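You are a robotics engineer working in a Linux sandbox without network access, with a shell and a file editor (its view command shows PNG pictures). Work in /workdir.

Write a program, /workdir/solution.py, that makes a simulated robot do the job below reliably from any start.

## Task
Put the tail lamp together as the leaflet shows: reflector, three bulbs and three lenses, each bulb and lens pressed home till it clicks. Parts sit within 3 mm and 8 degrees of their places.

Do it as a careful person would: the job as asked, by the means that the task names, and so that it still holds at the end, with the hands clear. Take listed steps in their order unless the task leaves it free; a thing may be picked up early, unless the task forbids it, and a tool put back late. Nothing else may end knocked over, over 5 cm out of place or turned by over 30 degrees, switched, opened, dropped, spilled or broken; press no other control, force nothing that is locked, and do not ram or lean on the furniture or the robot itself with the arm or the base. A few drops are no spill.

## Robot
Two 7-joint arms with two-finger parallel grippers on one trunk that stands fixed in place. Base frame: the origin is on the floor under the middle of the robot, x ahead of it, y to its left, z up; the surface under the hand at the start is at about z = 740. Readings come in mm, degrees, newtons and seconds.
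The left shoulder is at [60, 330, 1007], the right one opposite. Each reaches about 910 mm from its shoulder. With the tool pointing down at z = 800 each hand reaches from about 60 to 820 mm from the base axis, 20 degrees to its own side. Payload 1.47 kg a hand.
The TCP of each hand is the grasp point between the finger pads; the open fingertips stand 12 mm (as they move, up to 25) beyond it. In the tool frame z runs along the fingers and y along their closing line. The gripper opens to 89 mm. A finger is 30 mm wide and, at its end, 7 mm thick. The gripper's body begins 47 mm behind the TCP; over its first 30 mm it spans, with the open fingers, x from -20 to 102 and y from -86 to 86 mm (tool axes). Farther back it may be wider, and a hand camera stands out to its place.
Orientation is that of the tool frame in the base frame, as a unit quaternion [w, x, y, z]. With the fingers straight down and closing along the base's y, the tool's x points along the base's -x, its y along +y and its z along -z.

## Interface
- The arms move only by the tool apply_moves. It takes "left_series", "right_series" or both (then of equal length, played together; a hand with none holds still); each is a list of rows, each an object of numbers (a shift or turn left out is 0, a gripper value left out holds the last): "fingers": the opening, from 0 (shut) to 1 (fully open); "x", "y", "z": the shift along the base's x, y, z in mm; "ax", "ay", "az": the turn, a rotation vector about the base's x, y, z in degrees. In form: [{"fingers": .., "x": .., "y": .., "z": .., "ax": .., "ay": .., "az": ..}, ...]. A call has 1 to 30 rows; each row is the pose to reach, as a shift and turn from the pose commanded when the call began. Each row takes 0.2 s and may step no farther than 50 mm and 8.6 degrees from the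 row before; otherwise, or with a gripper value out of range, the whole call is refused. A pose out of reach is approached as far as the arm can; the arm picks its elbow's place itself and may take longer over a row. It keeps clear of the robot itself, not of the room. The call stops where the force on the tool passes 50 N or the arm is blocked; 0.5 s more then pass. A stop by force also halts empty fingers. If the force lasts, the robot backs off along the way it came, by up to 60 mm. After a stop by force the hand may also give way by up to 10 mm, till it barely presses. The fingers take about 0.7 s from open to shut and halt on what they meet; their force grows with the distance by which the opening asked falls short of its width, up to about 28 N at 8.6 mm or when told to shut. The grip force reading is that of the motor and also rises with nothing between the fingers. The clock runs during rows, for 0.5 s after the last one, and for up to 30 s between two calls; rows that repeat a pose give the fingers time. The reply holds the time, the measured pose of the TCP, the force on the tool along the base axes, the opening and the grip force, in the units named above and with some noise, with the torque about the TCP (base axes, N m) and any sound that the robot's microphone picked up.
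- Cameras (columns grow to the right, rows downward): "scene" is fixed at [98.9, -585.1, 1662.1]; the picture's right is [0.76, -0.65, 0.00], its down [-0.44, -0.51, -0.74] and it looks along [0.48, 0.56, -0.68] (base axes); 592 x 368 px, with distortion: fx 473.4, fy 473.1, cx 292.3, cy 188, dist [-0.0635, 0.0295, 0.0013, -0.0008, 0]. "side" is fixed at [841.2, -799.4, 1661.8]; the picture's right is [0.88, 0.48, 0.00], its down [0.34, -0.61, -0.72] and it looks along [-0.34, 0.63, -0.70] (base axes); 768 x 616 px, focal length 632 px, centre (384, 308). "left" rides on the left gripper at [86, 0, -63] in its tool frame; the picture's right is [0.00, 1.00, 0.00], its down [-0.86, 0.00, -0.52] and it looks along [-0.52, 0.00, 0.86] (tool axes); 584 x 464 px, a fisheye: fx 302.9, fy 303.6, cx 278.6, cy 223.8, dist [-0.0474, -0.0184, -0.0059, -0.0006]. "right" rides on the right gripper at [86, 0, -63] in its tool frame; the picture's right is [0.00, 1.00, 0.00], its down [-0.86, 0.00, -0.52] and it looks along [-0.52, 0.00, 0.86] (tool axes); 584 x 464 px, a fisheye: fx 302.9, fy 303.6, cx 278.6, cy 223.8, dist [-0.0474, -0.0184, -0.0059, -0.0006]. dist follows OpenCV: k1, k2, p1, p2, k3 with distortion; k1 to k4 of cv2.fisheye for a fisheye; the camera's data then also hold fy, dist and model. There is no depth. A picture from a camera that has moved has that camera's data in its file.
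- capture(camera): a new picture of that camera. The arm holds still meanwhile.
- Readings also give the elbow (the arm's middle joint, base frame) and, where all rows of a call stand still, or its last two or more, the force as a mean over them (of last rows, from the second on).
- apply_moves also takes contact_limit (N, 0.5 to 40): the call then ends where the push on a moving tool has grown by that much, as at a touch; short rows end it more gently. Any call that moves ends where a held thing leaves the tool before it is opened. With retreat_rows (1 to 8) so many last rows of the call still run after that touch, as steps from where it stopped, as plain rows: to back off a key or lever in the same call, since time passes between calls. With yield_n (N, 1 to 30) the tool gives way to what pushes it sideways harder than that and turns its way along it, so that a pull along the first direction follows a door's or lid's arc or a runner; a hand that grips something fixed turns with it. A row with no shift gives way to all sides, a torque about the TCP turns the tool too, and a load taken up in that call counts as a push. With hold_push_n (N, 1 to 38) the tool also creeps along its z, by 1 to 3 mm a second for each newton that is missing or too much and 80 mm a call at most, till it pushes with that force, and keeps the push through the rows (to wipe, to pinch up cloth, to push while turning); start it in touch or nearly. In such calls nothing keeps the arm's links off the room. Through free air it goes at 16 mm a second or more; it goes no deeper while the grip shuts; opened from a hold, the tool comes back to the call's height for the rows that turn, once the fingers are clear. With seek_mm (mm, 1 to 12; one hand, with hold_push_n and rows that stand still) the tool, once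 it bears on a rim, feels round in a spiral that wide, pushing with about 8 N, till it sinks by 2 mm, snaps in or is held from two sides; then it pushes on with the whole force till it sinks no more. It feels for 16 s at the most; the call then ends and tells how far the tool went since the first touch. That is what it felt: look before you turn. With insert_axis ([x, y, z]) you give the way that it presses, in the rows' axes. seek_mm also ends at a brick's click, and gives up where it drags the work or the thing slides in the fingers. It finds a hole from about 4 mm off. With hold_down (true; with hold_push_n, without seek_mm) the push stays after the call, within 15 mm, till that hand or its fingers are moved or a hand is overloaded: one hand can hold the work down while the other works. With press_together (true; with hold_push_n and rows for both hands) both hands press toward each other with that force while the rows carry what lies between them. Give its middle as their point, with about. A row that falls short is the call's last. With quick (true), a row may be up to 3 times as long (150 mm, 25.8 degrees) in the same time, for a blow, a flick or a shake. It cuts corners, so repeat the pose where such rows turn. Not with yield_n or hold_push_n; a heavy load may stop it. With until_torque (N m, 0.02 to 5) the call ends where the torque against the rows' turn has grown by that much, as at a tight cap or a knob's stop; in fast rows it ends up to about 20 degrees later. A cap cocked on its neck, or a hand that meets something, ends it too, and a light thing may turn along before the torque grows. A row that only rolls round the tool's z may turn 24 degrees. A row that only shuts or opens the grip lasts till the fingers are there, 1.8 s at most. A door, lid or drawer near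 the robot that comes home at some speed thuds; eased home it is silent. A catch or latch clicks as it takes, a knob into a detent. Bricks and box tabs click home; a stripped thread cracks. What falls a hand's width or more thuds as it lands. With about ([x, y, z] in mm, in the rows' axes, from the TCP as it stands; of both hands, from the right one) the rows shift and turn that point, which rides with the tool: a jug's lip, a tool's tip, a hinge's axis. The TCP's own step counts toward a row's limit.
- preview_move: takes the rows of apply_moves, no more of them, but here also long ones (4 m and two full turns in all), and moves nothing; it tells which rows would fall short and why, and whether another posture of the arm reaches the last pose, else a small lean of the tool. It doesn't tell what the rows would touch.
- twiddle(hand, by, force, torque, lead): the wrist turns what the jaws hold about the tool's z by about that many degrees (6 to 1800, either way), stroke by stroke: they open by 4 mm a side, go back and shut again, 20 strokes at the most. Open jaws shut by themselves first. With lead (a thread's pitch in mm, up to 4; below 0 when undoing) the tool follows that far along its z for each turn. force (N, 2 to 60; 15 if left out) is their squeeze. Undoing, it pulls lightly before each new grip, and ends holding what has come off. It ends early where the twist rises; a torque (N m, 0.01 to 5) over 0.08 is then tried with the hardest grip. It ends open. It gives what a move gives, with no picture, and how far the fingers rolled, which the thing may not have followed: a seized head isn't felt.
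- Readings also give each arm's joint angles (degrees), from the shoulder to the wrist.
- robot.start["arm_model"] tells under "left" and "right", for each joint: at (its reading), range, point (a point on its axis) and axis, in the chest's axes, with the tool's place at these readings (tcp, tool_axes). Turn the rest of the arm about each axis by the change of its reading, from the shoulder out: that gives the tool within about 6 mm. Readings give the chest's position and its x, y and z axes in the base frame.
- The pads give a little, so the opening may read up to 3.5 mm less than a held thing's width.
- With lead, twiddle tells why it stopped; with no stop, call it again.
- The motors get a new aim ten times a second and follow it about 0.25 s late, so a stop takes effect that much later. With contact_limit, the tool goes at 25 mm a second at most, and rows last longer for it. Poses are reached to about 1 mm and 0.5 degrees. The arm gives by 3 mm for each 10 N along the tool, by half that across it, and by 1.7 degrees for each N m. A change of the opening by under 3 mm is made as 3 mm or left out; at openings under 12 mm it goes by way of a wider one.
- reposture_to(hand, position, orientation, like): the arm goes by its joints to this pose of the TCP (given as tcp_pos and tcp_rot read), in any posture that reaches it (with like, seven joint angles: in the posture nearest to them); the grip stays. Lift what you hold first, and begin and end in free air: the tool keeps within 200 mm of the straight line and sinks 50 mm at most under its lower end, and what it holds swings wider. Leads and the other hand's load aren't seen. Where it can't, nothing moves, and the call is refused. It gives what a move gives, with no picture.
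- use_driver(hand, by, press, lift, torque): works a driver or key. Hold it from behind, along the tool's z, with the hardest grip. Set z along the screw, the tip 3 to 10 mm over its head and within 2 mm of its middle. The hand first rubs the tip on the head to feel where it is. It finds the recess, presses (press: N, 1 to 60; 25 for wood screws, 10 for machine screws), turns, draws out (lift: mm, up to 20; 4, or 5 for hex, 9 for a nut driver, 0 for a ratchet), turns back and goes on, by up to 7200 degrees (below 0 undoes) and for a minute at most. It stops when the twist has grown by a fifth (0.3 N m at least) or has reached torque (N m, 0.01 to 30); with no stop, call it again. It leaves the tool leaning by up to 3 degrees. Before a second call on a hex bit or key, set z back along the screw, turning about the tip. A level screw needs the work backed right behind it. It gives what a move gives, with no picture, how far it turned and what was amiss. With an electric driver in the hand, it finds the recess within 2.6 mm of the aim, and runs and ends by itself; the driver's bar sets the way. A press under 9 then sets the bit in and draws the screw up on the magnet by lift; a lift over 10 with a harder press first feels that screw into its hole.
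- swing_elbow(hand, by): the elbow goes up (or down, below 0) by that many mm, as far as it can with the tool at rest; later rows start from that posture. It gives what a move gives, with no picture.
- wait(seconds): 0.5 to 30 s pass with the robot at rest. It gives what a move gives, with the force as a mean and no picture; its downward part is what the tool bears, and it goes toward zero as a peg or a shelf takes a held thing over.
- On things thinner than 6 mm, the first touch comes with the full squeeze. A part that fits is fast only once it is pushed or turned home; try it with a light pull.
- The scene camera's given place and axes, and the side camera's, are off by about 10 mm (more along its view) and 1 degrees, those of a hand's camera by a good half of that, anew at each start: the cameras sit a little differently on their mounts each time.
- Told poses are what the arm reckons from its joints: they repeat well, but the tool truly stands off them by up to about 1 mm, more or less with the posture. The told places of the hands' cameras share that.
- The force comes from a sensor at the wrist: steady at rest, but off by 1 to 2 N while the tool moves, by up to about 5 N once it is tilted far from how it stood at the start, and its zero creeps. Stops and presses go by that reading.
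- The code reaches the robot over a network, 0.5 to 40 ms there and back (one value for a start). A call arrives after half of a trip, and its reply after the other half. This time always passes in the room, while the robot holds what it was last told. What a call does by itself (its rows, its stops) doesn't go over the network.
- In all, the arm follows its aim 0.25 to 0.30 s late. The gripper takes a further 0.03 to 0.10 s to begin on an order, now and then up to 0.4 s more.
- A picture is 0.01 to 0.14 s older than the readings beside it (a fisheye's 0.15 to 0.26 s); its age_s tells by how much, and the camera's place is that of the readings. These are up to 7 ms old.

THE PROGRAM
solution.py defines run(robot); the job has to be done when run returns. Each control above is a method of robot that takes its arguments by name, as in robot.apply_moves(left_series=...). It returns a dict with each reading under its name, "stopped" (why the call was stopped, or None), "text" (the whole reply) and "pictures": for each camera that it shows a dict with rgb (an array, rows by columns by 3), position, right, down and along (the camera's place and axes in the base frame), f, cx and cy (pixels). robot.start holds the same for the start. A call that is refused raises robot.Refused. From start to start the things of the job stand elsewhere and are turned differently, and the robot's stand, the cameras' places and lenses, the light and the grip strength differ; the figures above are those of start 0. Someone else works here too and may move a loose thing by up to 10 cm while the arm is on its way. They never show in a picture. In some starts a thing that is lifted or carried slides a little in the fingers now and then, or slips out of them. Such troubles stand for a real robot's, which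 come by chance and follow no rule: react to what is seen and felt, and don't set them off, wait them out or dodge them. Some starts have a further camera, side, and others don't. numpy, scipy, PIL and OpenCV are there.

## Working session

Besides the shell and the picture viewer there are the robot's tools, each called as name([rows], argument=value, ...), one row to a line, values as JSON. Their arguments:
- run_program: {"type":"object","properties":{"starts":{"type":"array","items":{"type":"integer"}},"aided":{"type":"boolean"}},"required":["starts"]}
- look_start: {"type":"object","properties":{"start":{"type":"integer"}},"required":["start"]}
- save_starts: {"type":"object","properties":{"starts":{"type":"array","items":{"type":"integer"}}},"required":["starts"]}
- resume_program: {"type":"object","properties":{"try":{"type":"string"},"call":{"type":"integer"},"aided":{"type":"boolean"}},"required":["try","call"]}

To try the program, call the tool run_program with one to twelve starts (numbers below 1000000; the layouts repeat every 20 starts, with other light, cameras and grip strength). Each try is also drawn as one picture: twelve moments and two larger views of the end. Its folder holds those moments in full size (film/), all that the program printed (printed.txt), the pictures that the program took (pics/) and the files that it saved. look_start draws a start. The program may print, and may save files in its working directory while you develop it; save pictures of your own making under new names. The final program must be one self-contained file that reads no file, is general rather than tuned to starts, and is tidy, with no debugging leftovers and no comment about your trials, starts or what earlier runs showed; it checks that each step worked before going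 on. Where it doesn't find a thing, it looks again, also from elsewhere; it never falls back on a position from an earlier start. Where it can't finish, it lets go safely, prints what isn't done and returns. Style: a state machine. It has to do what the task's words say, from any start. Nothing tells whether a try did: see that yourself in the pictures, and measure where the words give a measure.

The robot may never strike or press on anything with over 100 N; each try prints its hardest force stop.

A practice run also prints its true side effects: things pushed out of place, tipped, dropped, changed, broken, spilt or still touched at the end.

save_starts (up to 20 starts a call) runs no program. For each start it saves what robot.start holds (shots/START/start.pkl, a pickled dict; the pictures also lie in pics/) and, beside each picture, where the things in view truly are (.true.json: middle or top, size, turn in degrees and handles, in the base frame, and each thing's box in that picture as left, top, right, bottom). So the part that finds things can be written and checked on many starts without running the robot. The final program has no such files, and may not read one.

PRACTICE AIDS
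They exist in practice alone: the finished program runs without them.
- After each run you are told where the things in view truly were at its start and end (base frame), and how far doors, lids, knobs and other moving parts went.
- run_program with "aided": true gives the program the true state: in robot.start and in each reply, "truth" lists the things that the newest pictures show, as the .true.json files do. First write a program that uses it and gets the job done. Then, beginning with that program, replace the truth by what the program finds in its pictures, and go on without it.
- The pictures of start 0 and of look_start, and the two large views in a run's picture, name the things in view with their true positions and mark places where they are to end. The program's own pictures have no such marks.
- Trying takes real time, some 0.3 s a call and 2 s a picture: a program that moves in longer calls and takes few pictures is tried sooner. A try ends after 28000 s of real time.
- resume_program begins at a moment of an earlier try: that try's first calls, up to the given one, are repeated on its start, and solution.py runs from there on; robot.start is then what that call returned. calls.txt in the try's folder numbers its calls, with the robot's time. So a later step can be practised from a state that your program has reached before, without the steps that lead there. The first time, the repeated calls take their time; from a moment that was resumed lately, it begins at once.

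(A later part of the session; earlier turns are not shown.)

```bash
cd /workdir; cat src/h_job.py
```

```text
# ---------------------------------------------------------------- the job

STEPS = ((REFLECTOR, 0), (STOP_BULB, 0), (INDICATOR_BULB, 100), (INDICATOR_BULB, -100),
         (TAIL_LENS, 0), (INDICATOR_LENS, 100), (INDICATOR_LENS, -100))
# Where a part is tried, across and along the lamp from its place, and how far a bulb is turned either way there.
SEARCH = ((-0.3, 0, 8), (-1.5, 0, 0), (1, 0, 0), (-0.3, 0, 20), (-0.3, 1.5, 0), (-0.3, -1.5, 0),
          (-1.5, 0, 20), (1, 0, 20), (-2.8, 0, 0), (2.3, 0, 0), (-0.3, 2, 24), (-0.3, -2, 24))
SURVEY_SHIFTS = ((0, 0, 0), (0, 0, 0), (70, -90, 50), (-80, 90, -50), (80, 70, -25), (-70, -70, 25))
MOST_SETBACKS = 30


class Assembly:
    """The state machine: each state is a method that returns the next state.

    find_lamp, calibrate_hands and survey learn where things are. Each part then goes through choose,
    inspect (bulbs only), decide, approach, reach, grip, carry, gauge, seat, press, release and check. A part
    that can't go straight to the lamp, or a thing in its way, is taken to a free spot first, with set_down
    instead of gauge, seat and press. One that hasn't clicked goes through tamp. Any trouble leads to recover.
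    """

    def __init__(self, robot):
        self.robot = robot
        self.hands = [Hand(robot, side) for side in ("left", "right")]
        self.workers = []
        self.hand = self.bench = self.fixtures = None
        self.steps = list(STEPS)
        self.parts, self.fitted, self.views = [], [], []
        self.step = self.part = self.transfer = None
        self.zero = np.zeros(3)
        self.setbacks = 0

    def run(self):
        state = self.find_lamp
        while state is not None:
            state = self.advance(state)
        for kind, _ in self.steps:
            print(f"Not done: the {kind.name} isn't fitted.")

    def advance(self, state):
        try:
            return state()
        except (Trouble, self.robot.Refused) as trouble:
            print(f"{state.__name__}: {trouble}")
            self.setbacks += 1
            if self.setbacks <= MOST_SETBACKS + 2:
                return self.recover
            return None if state == self.let_go else self.let_go

    # ---- what is known

    def lamp(self):
        return lamp_blocks(self.bench) + [part.block() for part in self.fitted]

    def surroundings(self, *without):
        """The leaflet and the loose things; till they are known, all the room that they may take."""
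        if self.fixtures is None:
            sheet = Slope(from_bench(self.bench, np.array([[120, 0, 0]]))[0], self.bench[3], 600)
            return [sheet, Block(self.bench[:3], self.bench[2] + SOCKET_TOP - 1, (600, 600))]
        return self.fixtures + [part.block() for part in self.parts if part not in without]

    def obstacles(self, *without):
        return self.lamp() + self.surroundings(*without)

    def gap(self):
        """How far the held part still is above its goal."""
        return self.hand.held().foot[2] - self.transfer.goal.foot[2]

    # ---- plans

    def way_to(self, part, goals, *without):
        """The best transfer of a part to one of these goals, given in the bench's frame, or None."""
        grips = upright_grips if not part.lying else lifting_grips if goals[0].lying else righting_grips
        ways = [best_transfer(hand, part, grips(part), [goal.on(hand.bench) for goal in goals],
                              self.lamp(), self.surroundings(part, *without)) for hand in self.workers]
        return max(ways, key=merit_of)

    def way_home(self, part, step, keyed, *without):
        kind, y = step
        home = Part(kind, np.array([0, y, kind.home]), frame(90))
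        way = self.way_to(part, home.all_round(180 if keyed else 15), *without)
        return way and replace(way, step=step)

    def way_by_table(self, part, lying, step, *without):
        """A transfer to a free spot, standing or lying, from which the part can go on toward a step's place."""
        kind, best = part.kind, None
        period = 24 if lying else 6 if kind.keyed else 1
        for spot in free_spots(self.bench, part, self.obstacles(part), 8 if lying else 6):
            standing = Part(kind, spot, frame(0)).all_round(30)
            goals = part.moved_to(spot).all_round(15) if lying else standing
            if merit_of(best) > 12 or not self.way_to(part, goals, *without):
                continue
            onward = [merit_of(self.way_home(goal.on(self.bench), step, kind.keyed, part)) for goal in goals[:period]]
            if lying and max(onward) < -50:
                onward = [merit_of(self.way_to(goal.on(self.bench), standing[::3], part)) - 55 for goal in goals]
            way = self.way_to(part, [goal for k, goal in enumerate(goals) if onward[k % period] > max(onward) - 3], *without)
            best = max(best, way and replace(way, merit=min(way.merit, max(*onward, -50))), key=merit_of)
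        return best

    def way_on(self, part, *without):
        """The next transfer of the chosen part: home if that can be done, or else by way of the table.

        A fallen bulb may be laid down more handily first. It is stood on the table only as a last resort.
        """
        way = self.way_home(part, self.step, part.kind.keyed, *without)
        if part.lying and merit_of(way) < 8:
            detour = self.way_by_table(part, True, self.step, *without)
            way = detour if merit_of(detour) > merit_of(way) + 5 else way
        if not way or part.lying and way.merit < -25:
            way = self.way_by_table(part, False, self.step, *without) or way
        return way

    def way_to_make_room(self):
        """A transfer of the nearest loose thing without which the chosen part can be taken."""
        loose = [part for part in self.parts if part is not self.part and part.kind is not HOLDER]
        for other in sorted(loose, key=lambda part: part.block().distance(self.part.middle)):
            step = next(step for step in self.steps if step[0] is other.kind)
            way = self.way_on(self.part, other) and self.way_by_table(other, other.lying, step)
            if way:
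                return way
        return None

    def way_back(self):
        """A transfer of the held part, in its present grip, to a free spot or else to where it came from."""
        transfer, part = self.transfer, self.transfer.part
        spots = [from_bench(self.bench, spot[None])[0] for spot in free_spots(self.bench, part, self.obstacles(), 3)]
        goals = [goal for spot in spots for goal in part.moved_to(spot).all_round(90)]
        grips = [Grips(transfer.pick[None], transfer.width, np.zeros(1))]
        way = goals and best_transfer(transfer.hand, part, grips, goals, self.lamp(), self.surroundings())
        return way or replace(transfer, goal=part, place=transfer.pick, step=None)

    # ---- moves that several states share

    def begin(self, transfer):
        """Set out on a transfer or, where there is none, on one that makes room for it."""
        self.transfer = transfer or self.way_to_make_room()
        if not self.transfer:
            raise Trouble(f"no hand can bring the {self.part.kind.name} to its place")
        NOTE('plan', self.transfer.part.kind.name, self.transfer.hand.side, self.transfer.pick, self.transfer.place, self.transfer.opening, self.transfer.merit, self.transfer.step is not None)
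        self.setbacks += self.transfer.step is None
        return self.approach

    def park(self, hand):
        if not hand.parked:
            hand.travel(hand.resting_place(self.bench), self.obstacles())
            hand.parked = True

    def use(self, hand):
        for other in self.hands:
            if other is not hand:
                self.hand = other
                self.park(other)
        self.hand = hand

    def nearest_hand(self, point):
        return min(self.workers, key=lambda hand: np.linalg.norm(point - hand.shoulder))

    def look_round(self, target, spots, wishes):
        """Pictures of some spots, each from as near as may be to a wished bearing, elevation, distance, yaw and pitch."""
        hand, obstacles, views = self.hand, self.obstacles(), []
        for wish in wishes[::1 if hand.posture(hand.pose)[2] < 180 else -1]:
            poses, sights = hand.viewpoints(target, spots, obstacles, (45, 55, 65, 75, 85), (wish[2], wish[2] + 40), 30)
            off = np.c_[sights, poses[:, 4]] - wish
            off[:, 0] = wrap(off[:, 0] - bearing(target - hand.shoulder))
            if len(poses):
                hand.travel(poses[np.argmin(off ** 2 @ [0.3, 1, 0.2, 0.3, 1] + 100 * hand.dislike(poses))], obstacles)
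                views.append(hand.view())
        return views

    def sight(self, part):
        """A new picture and a part fitted to it, if it shows well; neither it nor a lens near it may have been moved."""
        view, others = self.hand.view(), self.obstacles(part)
        for lens in self.parts:
            if lens.kind in (TAIL_LENS, INDICATOR_LENS) and is_missing(view, lens, self.obstacles(lens)):
                raise Trouble(f"the {lens.kind.name} is no longer where it was")
        guess = part.resting_at(self.hand.bench[2])
        if shown(view, outline(view, guess, 32)[0], others).mean() < 0.25:
            NOTE('hidden', part.kind.name)
            return view, guess
        seen, share = fit_outline([view], guess, others, guess.table_motions() / 10, shaded=True)
        NOTE('sight', part.kind.name, seen.foot - part.foot, wrap(seen.yaw - part.yaw), share)
        if share < 0.3:
            raise Trouble(f"the {part.kind.name} is no longer where it was")
        return view, guess if part.lying and share < 0.6 else seen

    def aim_grasp(self):
        """Let the grasp follow what a new picture shows."""
        transfer, part = self.transfer, self.transfer.part
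        _, seen = self.sight(part)
        transfer.pick = regrasp(transfer.pick, part, seen)
        part.foot, part.axes = seen.foot, seen.axes

    def touch_down(self, offset, rim):
        """Lower the held part, beside its goal by an offset, onto a rim so high above it; returns whether it touched."""
        hand = self.hand
        place = hand.pose_for(self.transfer.goal.shifted(np.r_[frame(self.bench[3]) @ [*offset, 0], 0, 0, 0]))
        hand.move(place + [0, 0, max(self.gap(), rim + 2.5), 0, 0])
        self.zero = hand.force
        touched = self.gap() > rim + 8 and hand.sink(self.gap() - rim - 4, 3, 4) or hand.sink(self.gap() + 3, 2.5, 1.5)
        NOTE('touch', offset, self.gap(), hand.held().foot - self.transfer.goal.foot)
        return touched

    def lean(self, force):
        """Push down step by step, giving way sideways, up to a force or a click; returns whether either came."""
        hand = self.hand
        inward = -level(bearing(hand.position - hand.shoulder))
        for _ in range(20):
            felt = hand.force - self.zero
            if hand.clicks or felt[2] > force - 1:
                return True
            depth = np.clip(0.7 * (force - felt[2]), 1, 2.5)
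            hand.nudge(0.25 * felt * [1, 1, 0] + depth * (0.2 * inward * (felt[2] > 1) - UP))
        return False

    # ---- the states: learning where things are

    def find_lamp(self):
        """Tilt the hand cameras toward the table till one of them shows the lamp's base."""
        wrists = [np.r_[hand.position[:2], min(hand.position[2], TABLE_Z + 240), hand.pose[3]] for hand in self.hands]
        for turn, pitch in ((0, 15), (50, 15), (-50, 15), (0, 30), (180, -10)):
            for hand, (*place, yaw) in zip(self.hands, wrists):
                place = place + 247 * np.sin(np.radians(pitch)) * level(yaw + turn)
                goals = hand.unwound(np.array([[*place, yaw + turn + more, pitch] for more in (0, 15, -15, 30, -30)]))
                try:
                    hand.swing_to(goals[np.argmax(hand.ease(goals) > 0)])
                except self.robot.Refused:
                    continue
                bench, likeness = spot_lamp(hand.view())
                if likeness > 0.7:
                    self.bench = bench
                    return self.calibrate_hands
        print("The lamp's base isn't found.")
        return None

    def calibrate_hands(self):
        """Each hand within reach looks at the base from all round, to learn where it is and how the camera sits."""
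        wishes = [(24, 55, 250, 0, 20), (60, 55, 220, 24, 0), (130, 75, 220, -24, -10), (180, 85, 220, 0, -30),
                  (230, 75, 220, 24, -10), (300, 55, 220, -24, 0)]
        for hand, other in zip(self.hands, self.hands[::-1]):
            hand.bounds = work_bounds(self.bench) + [Block(other.resting_place(self.bench), 2000, radius=60)]
        distance = lambda hand: np.linalg.norm(self.bench[:2] - hand.shoulder[:2])
        workers = sorted((hand for hand in self.hands if distance(hand) < 860), key=distance)[::-1]
        for hand in workers:
            if hand.bench is not None:
                continue
            self.use(hand)
            sockets = from_bench(self.bench, grid([0], SOCKET_Y, [SOCKET_TOP]))
            views = self.look_round(sockets[1], sockets, wishes)
            bench, share = calibrate(views, self.bench, hand.mount)
            NOTE('calibrated', bench, hand.mount, share)
            if share < 0.5:
                hand.mount[:] = 0
                raise Trouble(f"the {hand.side} camera's pictures don't fit the lamp's base")
            self.bench = hand.bench = bench
            for view in views:
                view.bench = bench
            self.views += views
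        self.workers = workers
        return self.survey if workers else None

    def survey(self):
        """Look over the table round the lamp, each time from other places, and find what is there."""
        *shift, turn = SURVEY_SHIFTS[self.setbacks % len(SURVEY_SHIFTS)]
        wishes = [(280 + turn, 65, 260, 0, 0), (180 + turn, 85, 280, 0, -20), (40 + turn, 65, 260, 0, 10)]
        views, self.views = self.views, []
        for y in (250, -250) if views else (250, 0, -250):
            target = from_bench(self.bench, np.array([[shift[0] - 10, shift[1] + y, 0]]))[0]
            self.use(self.nearest_hand(target))
            views += self.look_round(target, target + grid([-70, 70], [-70, 70], [SOCKET_TOP + 40 * (y == 0)]), wishes)
        self.fixtures, self.parts = self.fixtures or find_leaflet(views, self.bench), []
        for kind in (TAIL_LENS, INDICATOR_LENS, HOLDER, REFLECTOR, STOP_BULB, INDICATOR_BULB):
            count = sum(step[0] is kind for step in self.steps) + (kind is HOLDER)
            if count:
                self.parts += find_parts(views, self.bench, kind, count, self.obstacles())
        NOTE('survey', *[(p.kind.name, p.middle.round(), round(p.yaw), p.lying) for p in self.parts])
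        return self.choose

    # ---- the states: one part after another

    def choose(self):
        """Pick the next part, and for one of a pair the place that leaves the other within reach too."""
        if not self.steps or self.setbacks > MOST_SETBACKS:
            return self.finish
        kind = self.steps[0][0]
        parts = [part for part in self.parts if part.kind is kind]
        steps = [step for step in self.steps if step[0] is kind]
        if not parts:
            raise Trouble(f"the {kind.name} isn't found")
        pairings = [[(merit_of(self.way_home(part, step, kind.boxy or part.lying)), part, step)
                     for part, step in zip(parts, order)] for order in itertools.permutations(steps)]
        pairing = max(pairings, key=lambda pairs: sum(pair[0] for pair in pairs))
        _, self.part, self.step = max(pairing, key=lambda pair: pair[0])
        return self.inspect if kind.blade else self.decide

    def inspect(self):
        """Look at a bulb from low down on several sides, to see how its blade is turned or how it lies."""
        bulb = self.part
        hand, others = self.nearest_hand(bulb.foot), self.obstacles(bulb)
        self.use(hand)
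        if bulb.lying:
            target, elevations = bulb.middle, (27, 34, 44, 54, 64, 74)
            spots = bulb.place(np.outer([0.5, 0, 1], bulb.kind.height * UP)) + bulb.kind.radius / 2 * UP
            spots = spots[distance_to(others, spots) > [-np.inf, 5, 5]]
        else:
            target, elevations = bulb.foot + 4 * UP, (14, 20, 27, 34)
            spots = ring(bulb.foot + 1.5 * UP, bulb.kind.blade / 2 + 2, 4)[0]
        poses, sights = hand.viewpoints(target, spots, others, elevations, (110, 140, 175, 220), 10)
        costs = np.abs(np.c_[sights[:, 1:], poses[:, 4]]) @ [0.1, 0.02, 0.01, 0.01] + hand.dislike(poses)
        costs[bulb.block().distance(from_tool(poses, hand_shape(FULL_OPENING))).min(1) < 15] = np.inf
        chosen = []
        while len(chosen) < 4 and np.isfinite(costs).any():
            chosen.append(costs.argmin())
            apart = sights[:, 0] - sights[chosen[-1], 0]
            costs += 3 * np.exp(-(wrap(apart, 180) / 30) ** 2)
            costs[np.abs(wrap(apart)) < 20] = np.inf
        views = []
        for pose in sorted(poses[chosen], key=lambda pose: abs(pose[3] - hand.pose[3])):
            hand.travel(pose, self.obstacles())
            views.append(self.sight(bulb)[0])
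        if not views:
            return self.begin(self.way_by_table(bulb, bulb.lying, self.step))
        seen = (fit_fallen if bulb.lying else fit_standing)(views, bulb.resting_at(hand.bench[2]), others)
        NOTE('inspected', seen.middle, seen.yaw, TRUE_YAW(seen))
        bulb.foot, bulb.axes = seen.foot, seen.axes
        return self.decide

    def decide(self):
        """Settle what is moved next, by which hand and where to."""
        return self.begin(self.way_on(self.part))

    def approach(self):
        """Come above the part and see that it is still there."""
        hand = self.transfer.hand
        self.use(hand)
        hand.travel(hand.raised(self.transfer.pick, 80)[-1], self.obstacles())
        self.aim_grasp()
        return self.reach

    def reach(self):
        """Lower the open fingers round the part and centre them on it."""
        hand, transfer = self.hand, self.transfer
        hand.open_to(transfer.opening)
        above = transfer.part.block().top + 8 - from_tool(transfer.pick, hand_shape(hand.opening))[:, 2].min()
        hand.follow(hand.raised(transfer.pick, 80)[-2:1:-1])
        hand.move(transfer.pick + [0, 0, above, 0, 0])
        self.aim_grasp()
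        hand.follow(line(hand.aim, transfer.pick, 4), contact_limit=3)
        if hand.stopped:
            if hand.position[2] > transfer.pick[2] + 3:
                raise Trouble(f"the fingers met something at the {transfer.part.kind.name}")
            hand.nudge(UP)
        self.aim_grasp()
        miss = (transfer.pick[:3] - hand.position) * [1, 1, 0]
        if abs(miss @ hand.axes[:, 1]) > 0.7:
            hand.nudge(0.7 * miss)
        return self.grip

    def grip(self):
        """Shut the fingers and check by their opening that they hold the part."""
        hand, transfer, part = self.hand, self.transfer, self.transfer.part
        hand.open_to(0)
        if not part.kind.width - 3 < hand.opening < transfer.width + 3:
            hand.open_to(transfer.opening)
            raise Trouble(f"the fingers didn't close on the {part.kind.name}")
        hand.hold(part.turned(wrap(hand.pose[3] - part.yaw, 180) * part.kind.boxy))
        hand.load.foot[1] -= hand.load.middle[1]
        hand.clicks = 0
        self.parts.remove(part)
        return self.carry

    def carry(self):
        """Bring the part above its goal, clear of what it has to pass over."""
        hand, goal = self.hand, self.transfer.goal
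        top = max(block.top for block in self.lamp() if block.distance(goal.foot - 40 * UP) < 0)
        lift = max(top + 14 - goal.foot[2], 22)
        hand.travel(hand.raised(self.transfer.place, lift)[-1], self.obstacles())
        hand.move(hand.raised(hand.pose_for(goal), lift)[-1])
        return self.gauge if self.transfer.step else self.set_down

    def set_down(self):
        """Lower the part till the table bears it; a bulb that is to stand is let go unloaded, between close fingers."""
        hand, goal = self.hand, self.transfer.goal
        if not self.touch_down((0, 0), 0) and not hand.sink(50, 2.5, 1.5):
            raise Trouble(f"the {goal.kind.name} doesn't come to rest on the table")
        hand.relax()
        if self.gap() > 8:
            hand.hold(hand.held().resting_at(hand.bench[2]))
            raise Trouble(f"the {goal.kind.name} meets something above the table")
        if goal.kind.blade and not goal.lying:
            hand.nudge(1.2 * UP)
            hand.open_to(goal.kind.width + 0.4)
        return self.release

    def gauge(self):
        """See whether the part has slid in the fingers.

        How low a bulb hangs doesn't show in a picture, so that is felt on its socket, beside the slot.
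        """
        hand, kind = self.hand, self.transfer.part.kind
        gripped, depth = hand.load, kind.entry - kind.home
        if kind.push:
            hand.hold(fit_slide(hand.view(), hand.held()))
            NOTE('slide', hand.load.foot - gripped.foot)
        if kind.blade:
            self.touch_down(4 * level(hand.pose[3] + 90 - self.bench[3])[:2], depth)
            higher = depth - 0.5 - self.gap()
            NOTE('gauged', higher)
            if higher > 7:
                raise Trouble(f"the {kind.name} misses its socket")
            hand.rise(10)
            if abs(higher) > 1.5:
                hand.load = gripped
                hand.hold(fit_slide(hand.view(), hand.held().shifted(np.r_[higher * UP, 0, 0, 0])))
                NOTE('slide', hand.load.foot - gripped.foot)
        return self.seat

    def seat(self):
        """Lower the part into its guide; where it catches, feel round for the way in."""
        hand, kind = self.hand, self.transfer.part.kind
        depth = rim = kind.entry - kind.home
        inside = lambda: hand.clicks or self.gap() < rim - min(0.5 * depth, 3.3)
        for *offset, sweep in SEARCH:
            self.touch_down(offset, rim)
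            if not inside():
                self.lean(5)
                NOTE('leaned', self.gap())
            rim = max(rim, self.gap())
            sweep = max(sweep, 8 * (self.gap() < rim - 0.6)) if kind.blade else 0
            for twist in [2] * (sweep // 2) + [-2] * sweep:
                if not inside():
                    hand.nudge(np.zeros(3), twist)
                    NOTE('twist', twist, self.gap())
            if inside():
                return self.press
            hand.relax()
            hand.rise(rim + 4.5 - self.gap())
        raise Trouble(f"the {kind.name} doesn't go in")

    def press(self):
        """Push the part home till it clicks; the reflector only has to lie on its seat."""
        hand, kind = self.hand, self.transfer.part.kind
        withstood = self.lean(kind.push or 4)
        NOTE('pressed', kind.name, hand.clicks, hand.force - self.zero, self.gap(), hand.held().foot - self.transfer.goal.foot)
        hand.relax()
        if not hand.clicks and (self.gap() > 2.5 or kind.push and withstood):
            raise Trouble(f"the {kind.name} doesn't go home")
        return self.release

    def release(self):
        """Let go and draw the fingers up and away."""
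        hand, transfer = self.hand, self.transfer
        hand.load = None
        hand.open_to(transfer.opening)
        hand.rise(70)
        return self.tamp if transfer.step and transfer.part.kind.push and not hand.clicks else self.check

    def tamp(self):
        """Press a part that hasn't clicked on its top, with the shut fingers."""
        hand, goal = self.hand, self.transfer.goal
        yaw, pitch = hand.aim[3:4], hand.aim[4:5]
        top = pad_poses(goal.foot + goal.kind.height * UP, yaw, pitch, np.clip(pitch, -12, 12), 0)[0]
        hand.open_to(0)
        hand.move(top + [0, 0, 12, 0, 0])
        self.zero = hand.force
        hand.sink(16, 2.5, 1.5)
        self.lean(goal.kind.push + 4)
        gap = hand.position[2] - top[2]
        NOTE('tamped', hand.clicks, gap, hand.force - self.zero)
        hand.relax()
        hand.rise(50)
        if not hand.clicks and gap > 0.6:
            print(f"Not done: the {goal.kind.name} is in its place but doesn't click.")
            return self.finish
        return self.check

    def check(self):
        """See that the part has stayed where it was put, if need be from a second place."""
        hand, goal, step = self.hand, self.transfer.goal, self.transfer.step
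        hand.open_to(FULL_OPENING)
        ground = lamp_blocks(self.bench)[:2]
        seen, mark = confirm([hand.view()], goal, ground)
        if mark < 0.4:
            seen, mark = confirm(self.look_round(goal.middle, goal.surface()[::16], [(40, 65, 220, 0, 10)]), goal, ground)
        NOTE('check', seen.foot - goal.foot, mark)
        if mark < 0.4 and not hand.clicks:
            raise Trouble(f"the {goal.kind.name} hasn't stayed where it was put")
        if step:
            print(f"The {goal.kind.name} {'has clicked home' if hand.clicks else 'lies on its seat'}.")
            self.fitted.append(goal)
            self.steps.remove(step)
            self.setbacks = 0
        else:
            self.parts.append(seen)
        return self.choose

    # ---- the states: troubles and the end

    def recover(self):
        """Get the hand clear; then put down what it holds, or else look at the table anew."""
        hand = self.hand
        if hand is None:
            return self.find_lamp
        hand.mishaps.append(hand.wish)
        hand.rise(max(self.bench[2] + 130 - hand.position[2], 10))
        if hand.load is not None:
            self.transfer = self.way_back()
            return self.carry
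        hand.open_to(FULL_OPENING)
        if not self.steps or self.setbacks > MOST_SETBACKS:
            return self.finish
        return self.survey if self.workers else self.calibrate_hands

    def let_go(self):
        """The last resort: lower what is held onto whatever is under it, and leave it there."""
        hand = self.hand
        if hand is not None and hand.load is not None:
            hand.sink(hand.held().foot[2] - self.bench[2] + 5, 2.5, 4)
            hand.load = None
            hand.open_to(self.transfer.opening)
            hand.rise(70)
        return None

    def finish(self):
        """Draw the hands back from the work."""
        for self.hand in self.workers:
            self.park(self.hand)
        return None


def run(robot):
    Assembly(robot).run()
```

```bash
cd /workdir; cat src/a_geometry.py src/b_view.py
```

```text
"""Put the tail lamp together: reflector, stop bulb, indicator bulbs, tail lens, indicator lenses.

Lengths are mm, angles degrees, forces N. A tool pose is [x, y, z, yaw, pitch]: at yaw 0 and
pitch 0 the fingers point down with the hand camera on the robot's side; a positive pitch leans
the fingers away from the camera, so the pads always stay upright. A bench pose is
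[x, y, z, heading]: the lamp's middle at table height, its x axis across the lamp and away from
the robot. Heights in the models count from the table, or from a part's own foot.
"""
import itertools
from dataclasses import dataclass, replace
from functools import cached_property

import cv2
import numpy as np
from scipy.ndimage import gaussian_filter1d
from scipy.optimize import least_squares
from scipy.spatial.transform import Rotation

UP = np.array([0.0, 0.0, 1.0])
TABLE_Z = 740.0


# ---------------------------------------------------------------- geometry

def wrap(angle, period=360.0):
    return (angle + period / 2) % period - period / 2


def unit(v):
    return v / (np.linalg.norm(v, axis=-1, keepdims=True) + 1e-12)


def dot(a, b):
    return (a * b).sum(-1)


def bearing(v):
    return np.degrees(np.arctan2(v[..., 1], v[..., 0]))


def triangle_angle(a, b, opposite):
    return np.degrees(np.arccos(np.clip((a * a + b * b - opposite ** 2) / (2 * a * b), -1, 1)))


def level(angle):
    """Horizontal unit vectors at these bearings."""
    a = np.radians(angle)
    return np.stack([np.cos(a), np.sin(a), np.zeros_like(a)], -1)


def frame(yaw, lean=0.0):
    """Rotations that lean z about y (its lower end toward x) and then turn about the vertical."""
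    yaw, lean = np.broadcast_arrays(np.asarray(yaw, float), np.asarray(lean, float))
    c, s = np.cos(np.radians(lean))[..., None], np.sin(np.radians(lean))[..., None]
    ahead = level(yaw)
    return np.stack([c * ahead + s * UP, level(yaw + 90), c * UP - s * ahead], -1)


def tool_axes(pose):
    return frame(pose[..., 3], pose[..., 4]) * [-1, 1, -1]


def from_tool(pose, points):
    """Points given in the tool frame, in the base frame: one set for each pose."""
    return points @ np.swapaxes(tool_axes(pose), -1, -2) + pose[..., None, :3]


def from_bench(bench, points):
    return points @ np.swapaxes(frame(bench[..., 3]), -1, -2) + bench[..., None, :3]


def grid(*axes):
    return np.array(list(itertools.product(*axes)), float)


def ring(centre, radius, count):
    """Points of a level circle, anticlockwise, and their tangents."""
    angles = np.arange(count) * 360.0 / count
    return np.add(centre, radius * level(angles)), level(angles + 90)


def rectangle(centre, size, counts, span):
    """Points on the sides of a level rectangle, anticlockwise, and their tangents."""
    points, tangents = [], []
    for side in range(4):
        out, along = level(90.0 * side), level(90.0 * side + 90)
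        count = counts[side % 2]
        for t in np.linspace(-span, span, count) if count > 1 else [0.0]:
            points.append(np.add(centre, (out * size[side % 2] + along * t * size[1 - side % 2]) / 2))
            tangents.append(along)
    return np.array(points), np.array(tangents)


@dataclass
class Block:
    """An upright obstacle: a rectangle of these half sizes, grown by a radius, up to a top."""
    centre: np.ndarray
    top: float
    half: tuple = (0.0, 0.0)
    radius: float = 0.0
    yaw: float = 0.0

    def distance(self, points):
        local = np.abs((points[..., :2] - self.centre[:2]) @ frame(self.yaw)[:2, :2]) - self.half
        outside = np.linalg.norm(np.maximum(local, 0), axis=-1) + np.minimum(local.max(-1), 0)
        return np.maximum(outside - self.radius, points[..., 2] - self.top)


@dataclass
class Slope:
    """A sheet that leans back from a foot line, with everything behind it."""
    foot: np.ndarray
    yaw: float
    half_width: float
    steepness: float = 60.0

    def distance(self, points):
        local = (points - self.foot) @ frame(self.yaw, self.steepness)
        return np.maximum(local[..., 2], np.abs(local[..., 1]) - self.half_width)


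def distance_to(obstacles, points):
    result = np.full(points.shape[:-1], 1e3)
    for obstacle in obstacles:
        result = np.minimum(result, obstacle.distance(points))
    return result


def in_sight(eye, points, obstacles):
    """Whether the lines from the points to the eye pass all obstacles."""
    steps = np.arange(3.0, 170.0, 6.0)[:, None]
    line = eye - points
    reach = np.minimum(steps, np.linalg.norm(line, axis=-1)[..., None, None])
    return distance_to(obstacles, points[..., None, :] + reach * unit(line)[..., None, :]).min(-1) > 0


# ---------------------------------------------------------------- the hand's shape

CAMERA_AT = np.array([86.0, 0.0, -63.0])
CAMERA_AXES = Rotation.from_matrix(np.array([[0, 1, 0], [-.855, 0, -.518], [-.518, 0, .855]]).T).as_matrix()
FULL_OPENING = 89.0
PAD_HALF_WIDTH = 15.0


def tip_reach(opening):
    """How far the fingertips stand beyond the TCP; the linkage swings them forward as they shut."""
    return np.interp(opening, [0, 15, 30, 44, 54, 70, 89], [23.8, 24.8, 24.4, 23.4, 21.8, 18.3, 12.1])


def finger_shape(opening, side):
    """Surface points, in the tool frame, of a finger's pad and of its linkage."""
    gap, tip = opening / 2, tip_reach(opening)
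    knuckle = np.array([59 + 0.32 * opening, -36 - 0.33 * opening])
    root = np.array([gap + 15, tip - 42])
    pad = np.vstack([grid(np.linspace(-15, 15, 5), [gap, gap + 7], [tip]),
                     grid(np.linspace(-15, 15, 3), [gap, gap + 13], tip - np.array([9, 20, 31, 42]))])
    link = [[x, *(root + t * (knuckle - root))] for x in (-14, 0, 14) for t in np.linspace(0, 1, 5)]
    link += [[x, gap * 0.4, -47] for x in (-14, 14)] + [[x, gap, tip - 42] for x in (-14, 14)]
    return pad * [1, side, 1], np.array(link) * [1, side, 1]


PALM = grid([-26, 0, 26], np.linspace(-53, 53, 9), [-47])
HAND_BODY = np.vstack([
    PALM, grid([-58], [-20, 0, 20], [-80, -120]), grid([-40, 40], [-50, 0, 50], [-110, -170]),
    ring([0, 0, -247], 90, 8)[0],
    [[x, y, z] for x, z in ((58, -100), (76, -75), (95, -63), (103, -74), (110, -85)) for y in (-15, 0, 15)]])


def hand_pieces(opening):
    """The pads, and the rest of the hand."""
    pads, links = zip(finger_shape(opening, 1), finger_shape(opening, -1))
    return np.vstack(pads), np.vstack([HAND_BODY, *links])


def hand_shape(opening):
    return np.vstack(hand_pieces(opening))
# ---------------------------------------------------------------- pictures

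TABLE_SPOTS = grid(np.arange(-170, 130, 7), np.arange(-320, 400, 7), [0])


class View:
    """A hand camera's picture with the tool pose that it was taken from.

    The mount (shift and turn of the camera in its own axes) is the hand's and is shared, so
    that every picture gains from a better calibration.
    """

    def __init__(self, picture, position, axes, opening, mount, bench=None):
        self.position, self.axes, self.opening, self.mount, self.bench = position, axes, opening, mount, bench
        self.focal = np.array([picture["f"], picture.get("fy", picture["f"])])
        self.centre = np.array([picture["cx"], picture["cy"]])
        self.bend = np.append(np.asarray(picture["dist"], float)[3::-1], 1.0)
        self.rgb = picture["rgb"]
        self.open = self.unhidden()

    @property
    def eye(self):
        return self.position + self.axes @ (CAMERA_AT + CAMERA_AXES @ self.mount[:3])

    @property
    def camera_axes(self):
        return self.axes @ CAMERA_AXES @ Rotation.from_rotvec(self.mount[3:], degrees=True).as_matrix()

    def project(self, points):
        local = (points - self.eye) @ self.camera_axes
        off_axis = np.hypot(local[..., 0], local[..., 1]) + 1e-9
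        angle = np.minimum(np.arctan2(off_axis, local[..., 2]), 1.4)
        scale = angle * np.polyval(self.bend, angle ** 2) / off_axis
        return local[..., :2] * scale[..., None] * self.focal + self.centre

    def rays(self, pixels):
        plane = (pixels - self.centre) / self.focal
        angle = bent = np.linalg.norm(plane, axis=-1, keepdims=True)
        for _ in range(8):
            angle = bent / np.polyval(self.bend, angle ** 2)
        return np.concatenate([unit(plane) * np.sin(angle), np.cos(angle)], -1) @ self.camera_axes.T

    def unhidden(self):
        """The pixels inside the lens circle that the hand itself doesn't cover."""
        rows, columns = np.indices(self.rgb.shape[:2])
        radius = np.hypot(columns - self.centre[0], rows - self.centre[1])
        mask = (radius < 0.965 * self.focal[0]).astype(np.uint8)
        palm = np.vstack([PALM, PALM * [1, 1.6, 1] - [0, 0, 30]])
        for shape in (palm, *finger_shape(self.opening, 1), *finger_shape(self.opening, -1)):
            corners = self.project(shape @ self.axes.T + self.position).round().astype(np.int32)
            cv2.fillConvexPoly(mask, cv2.convexHull(corners), 0)
        margin = 7 if self.mount.any() else 25
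        return cv2.erode(mask, np.ones((margin, margin), np.uint8), borderValue=0)

    def sees(self, points):
        return sample(self.open, self.project(points), cv2.INTER_NEAREST) > 0

    @cached_property
    def colours(self):
        """Red, green and blue as multiples of the table's grey."""
        rgb = self.rgb.astype(np.float32)
        pale = rgb[self.open > 0]
        if self.bench is not None:
            table = from_bench(self.bench, TABLE_SPOTS)
            table = sample(rgb, self.project(table))[self.sees(table)]
            table = table[table.max(1) < 1.8 * table.min(1)]
            pale = table if len(table) > 100 else pale
        return rgb / np.maximum(np.median(pale, 0), 10)

    def contrast(self, first, second):
        a, b = self.colours[..., first], self.colours[..., second]
        return (a - b) / (a + b + 0.25)

    def brightness(self):
        return np.log(self.colours.mean(2) + 0.12)

    def warmth(self):
        """Red against blue: 0 for grey, 0.12 for paper, 0.2 for wood, more for amber and red."""
        return self.contrast(0, 2)

    def amber(self):
        return np.minimum(self.warmth(), 1.4 * self.contrast(1, 2))

    def red(self):
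        return self.contrast(0, 1) - 0.5 * np.abs(self.contrast(1, 2))

    def white(self):
        return self.brightness() - 3 * np.abs(self.warmth())

    def wood(self):
        return 0.2 - np.minimum(np.abs(self.warmth() - 0.2), 0.25)

    def glint(self):
        """Thin bright lines, such as a polished rim."""
        brightness = self.brightness()
        return np.clip(brightness - cv2.GaussianBlur(brightness, (0, 0), 2.5), 0, 0.12)


def sample(image, pixels, how=cv2.INTER_LINEAR):
    flat = pixels.reshape(-1, 2).astype(np.float32)
    padded = np.pad(flat, ((0, -len(flat) % 256), (0, 0))).reshape(-1, 256, 2)
    values = cv2.remap(image, padded, None, how)
    return values.reshape(-1, *image.shape[2:])[:len(flat)].reshape(pixels.shape[:-1] + image.shape[2:])


def peaks(score, window, count):
    """Row and column of the highest local maxima."""
    score = score.astype(np.float32)
    found = np.argwhere((score >= cv2.dilate(score, np.ones((window, window), np.uint8))) & (score > 0))
    return found[np.argsort(-score[tuple(found.T)])[:count]]


def find_edges(image, pixels, normals, reach, sign):
    """The steepest step along each normal: its offset in pixels and its slope.

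    The sign is 1 where the image must fall along the normal, -1 where it must rise, 0 for any change.
    """
    offsets = np.arange(-reach - 2, reach + 2.01, 0.25)
    line = pixels[:, None] + offsets[:, None] * normals[:, None]
    aside = 0.7 * normals[:, None, ::-1] * [1, -1]
    profile = sum(sample(image, line + k * aside, cv2.INTER_CUBIC) for k in (-1, 0, 1)) / 3
    slope = 4 * gaussian_filter1d(profile, 2.5, axis=1, order=1)
    slope = (-sign * slope if sign else np.linalg.norm(np.atleast_3d(slope), axis=2))[:, 7:-7]
    offsets = offsets[8:-8]
    before, here, after = slope[:, :-2], slope[:, 1:-1], slope[:, 2:]
    crest = here * (here >= before) * (here >= after)
    best = np.arange(len(pixels)), np.argmax(crest * (1 - 0.35 * (offsets / reach) ** 2), 1)
    shift = (before[best] - after[best]) / (2 * (before[best] - 2 * here[best] + after[best]) - 1e-9)
    return offsets[best[1]] + 0.25 * np.clip(shift, -1, 1), crest[best]
```

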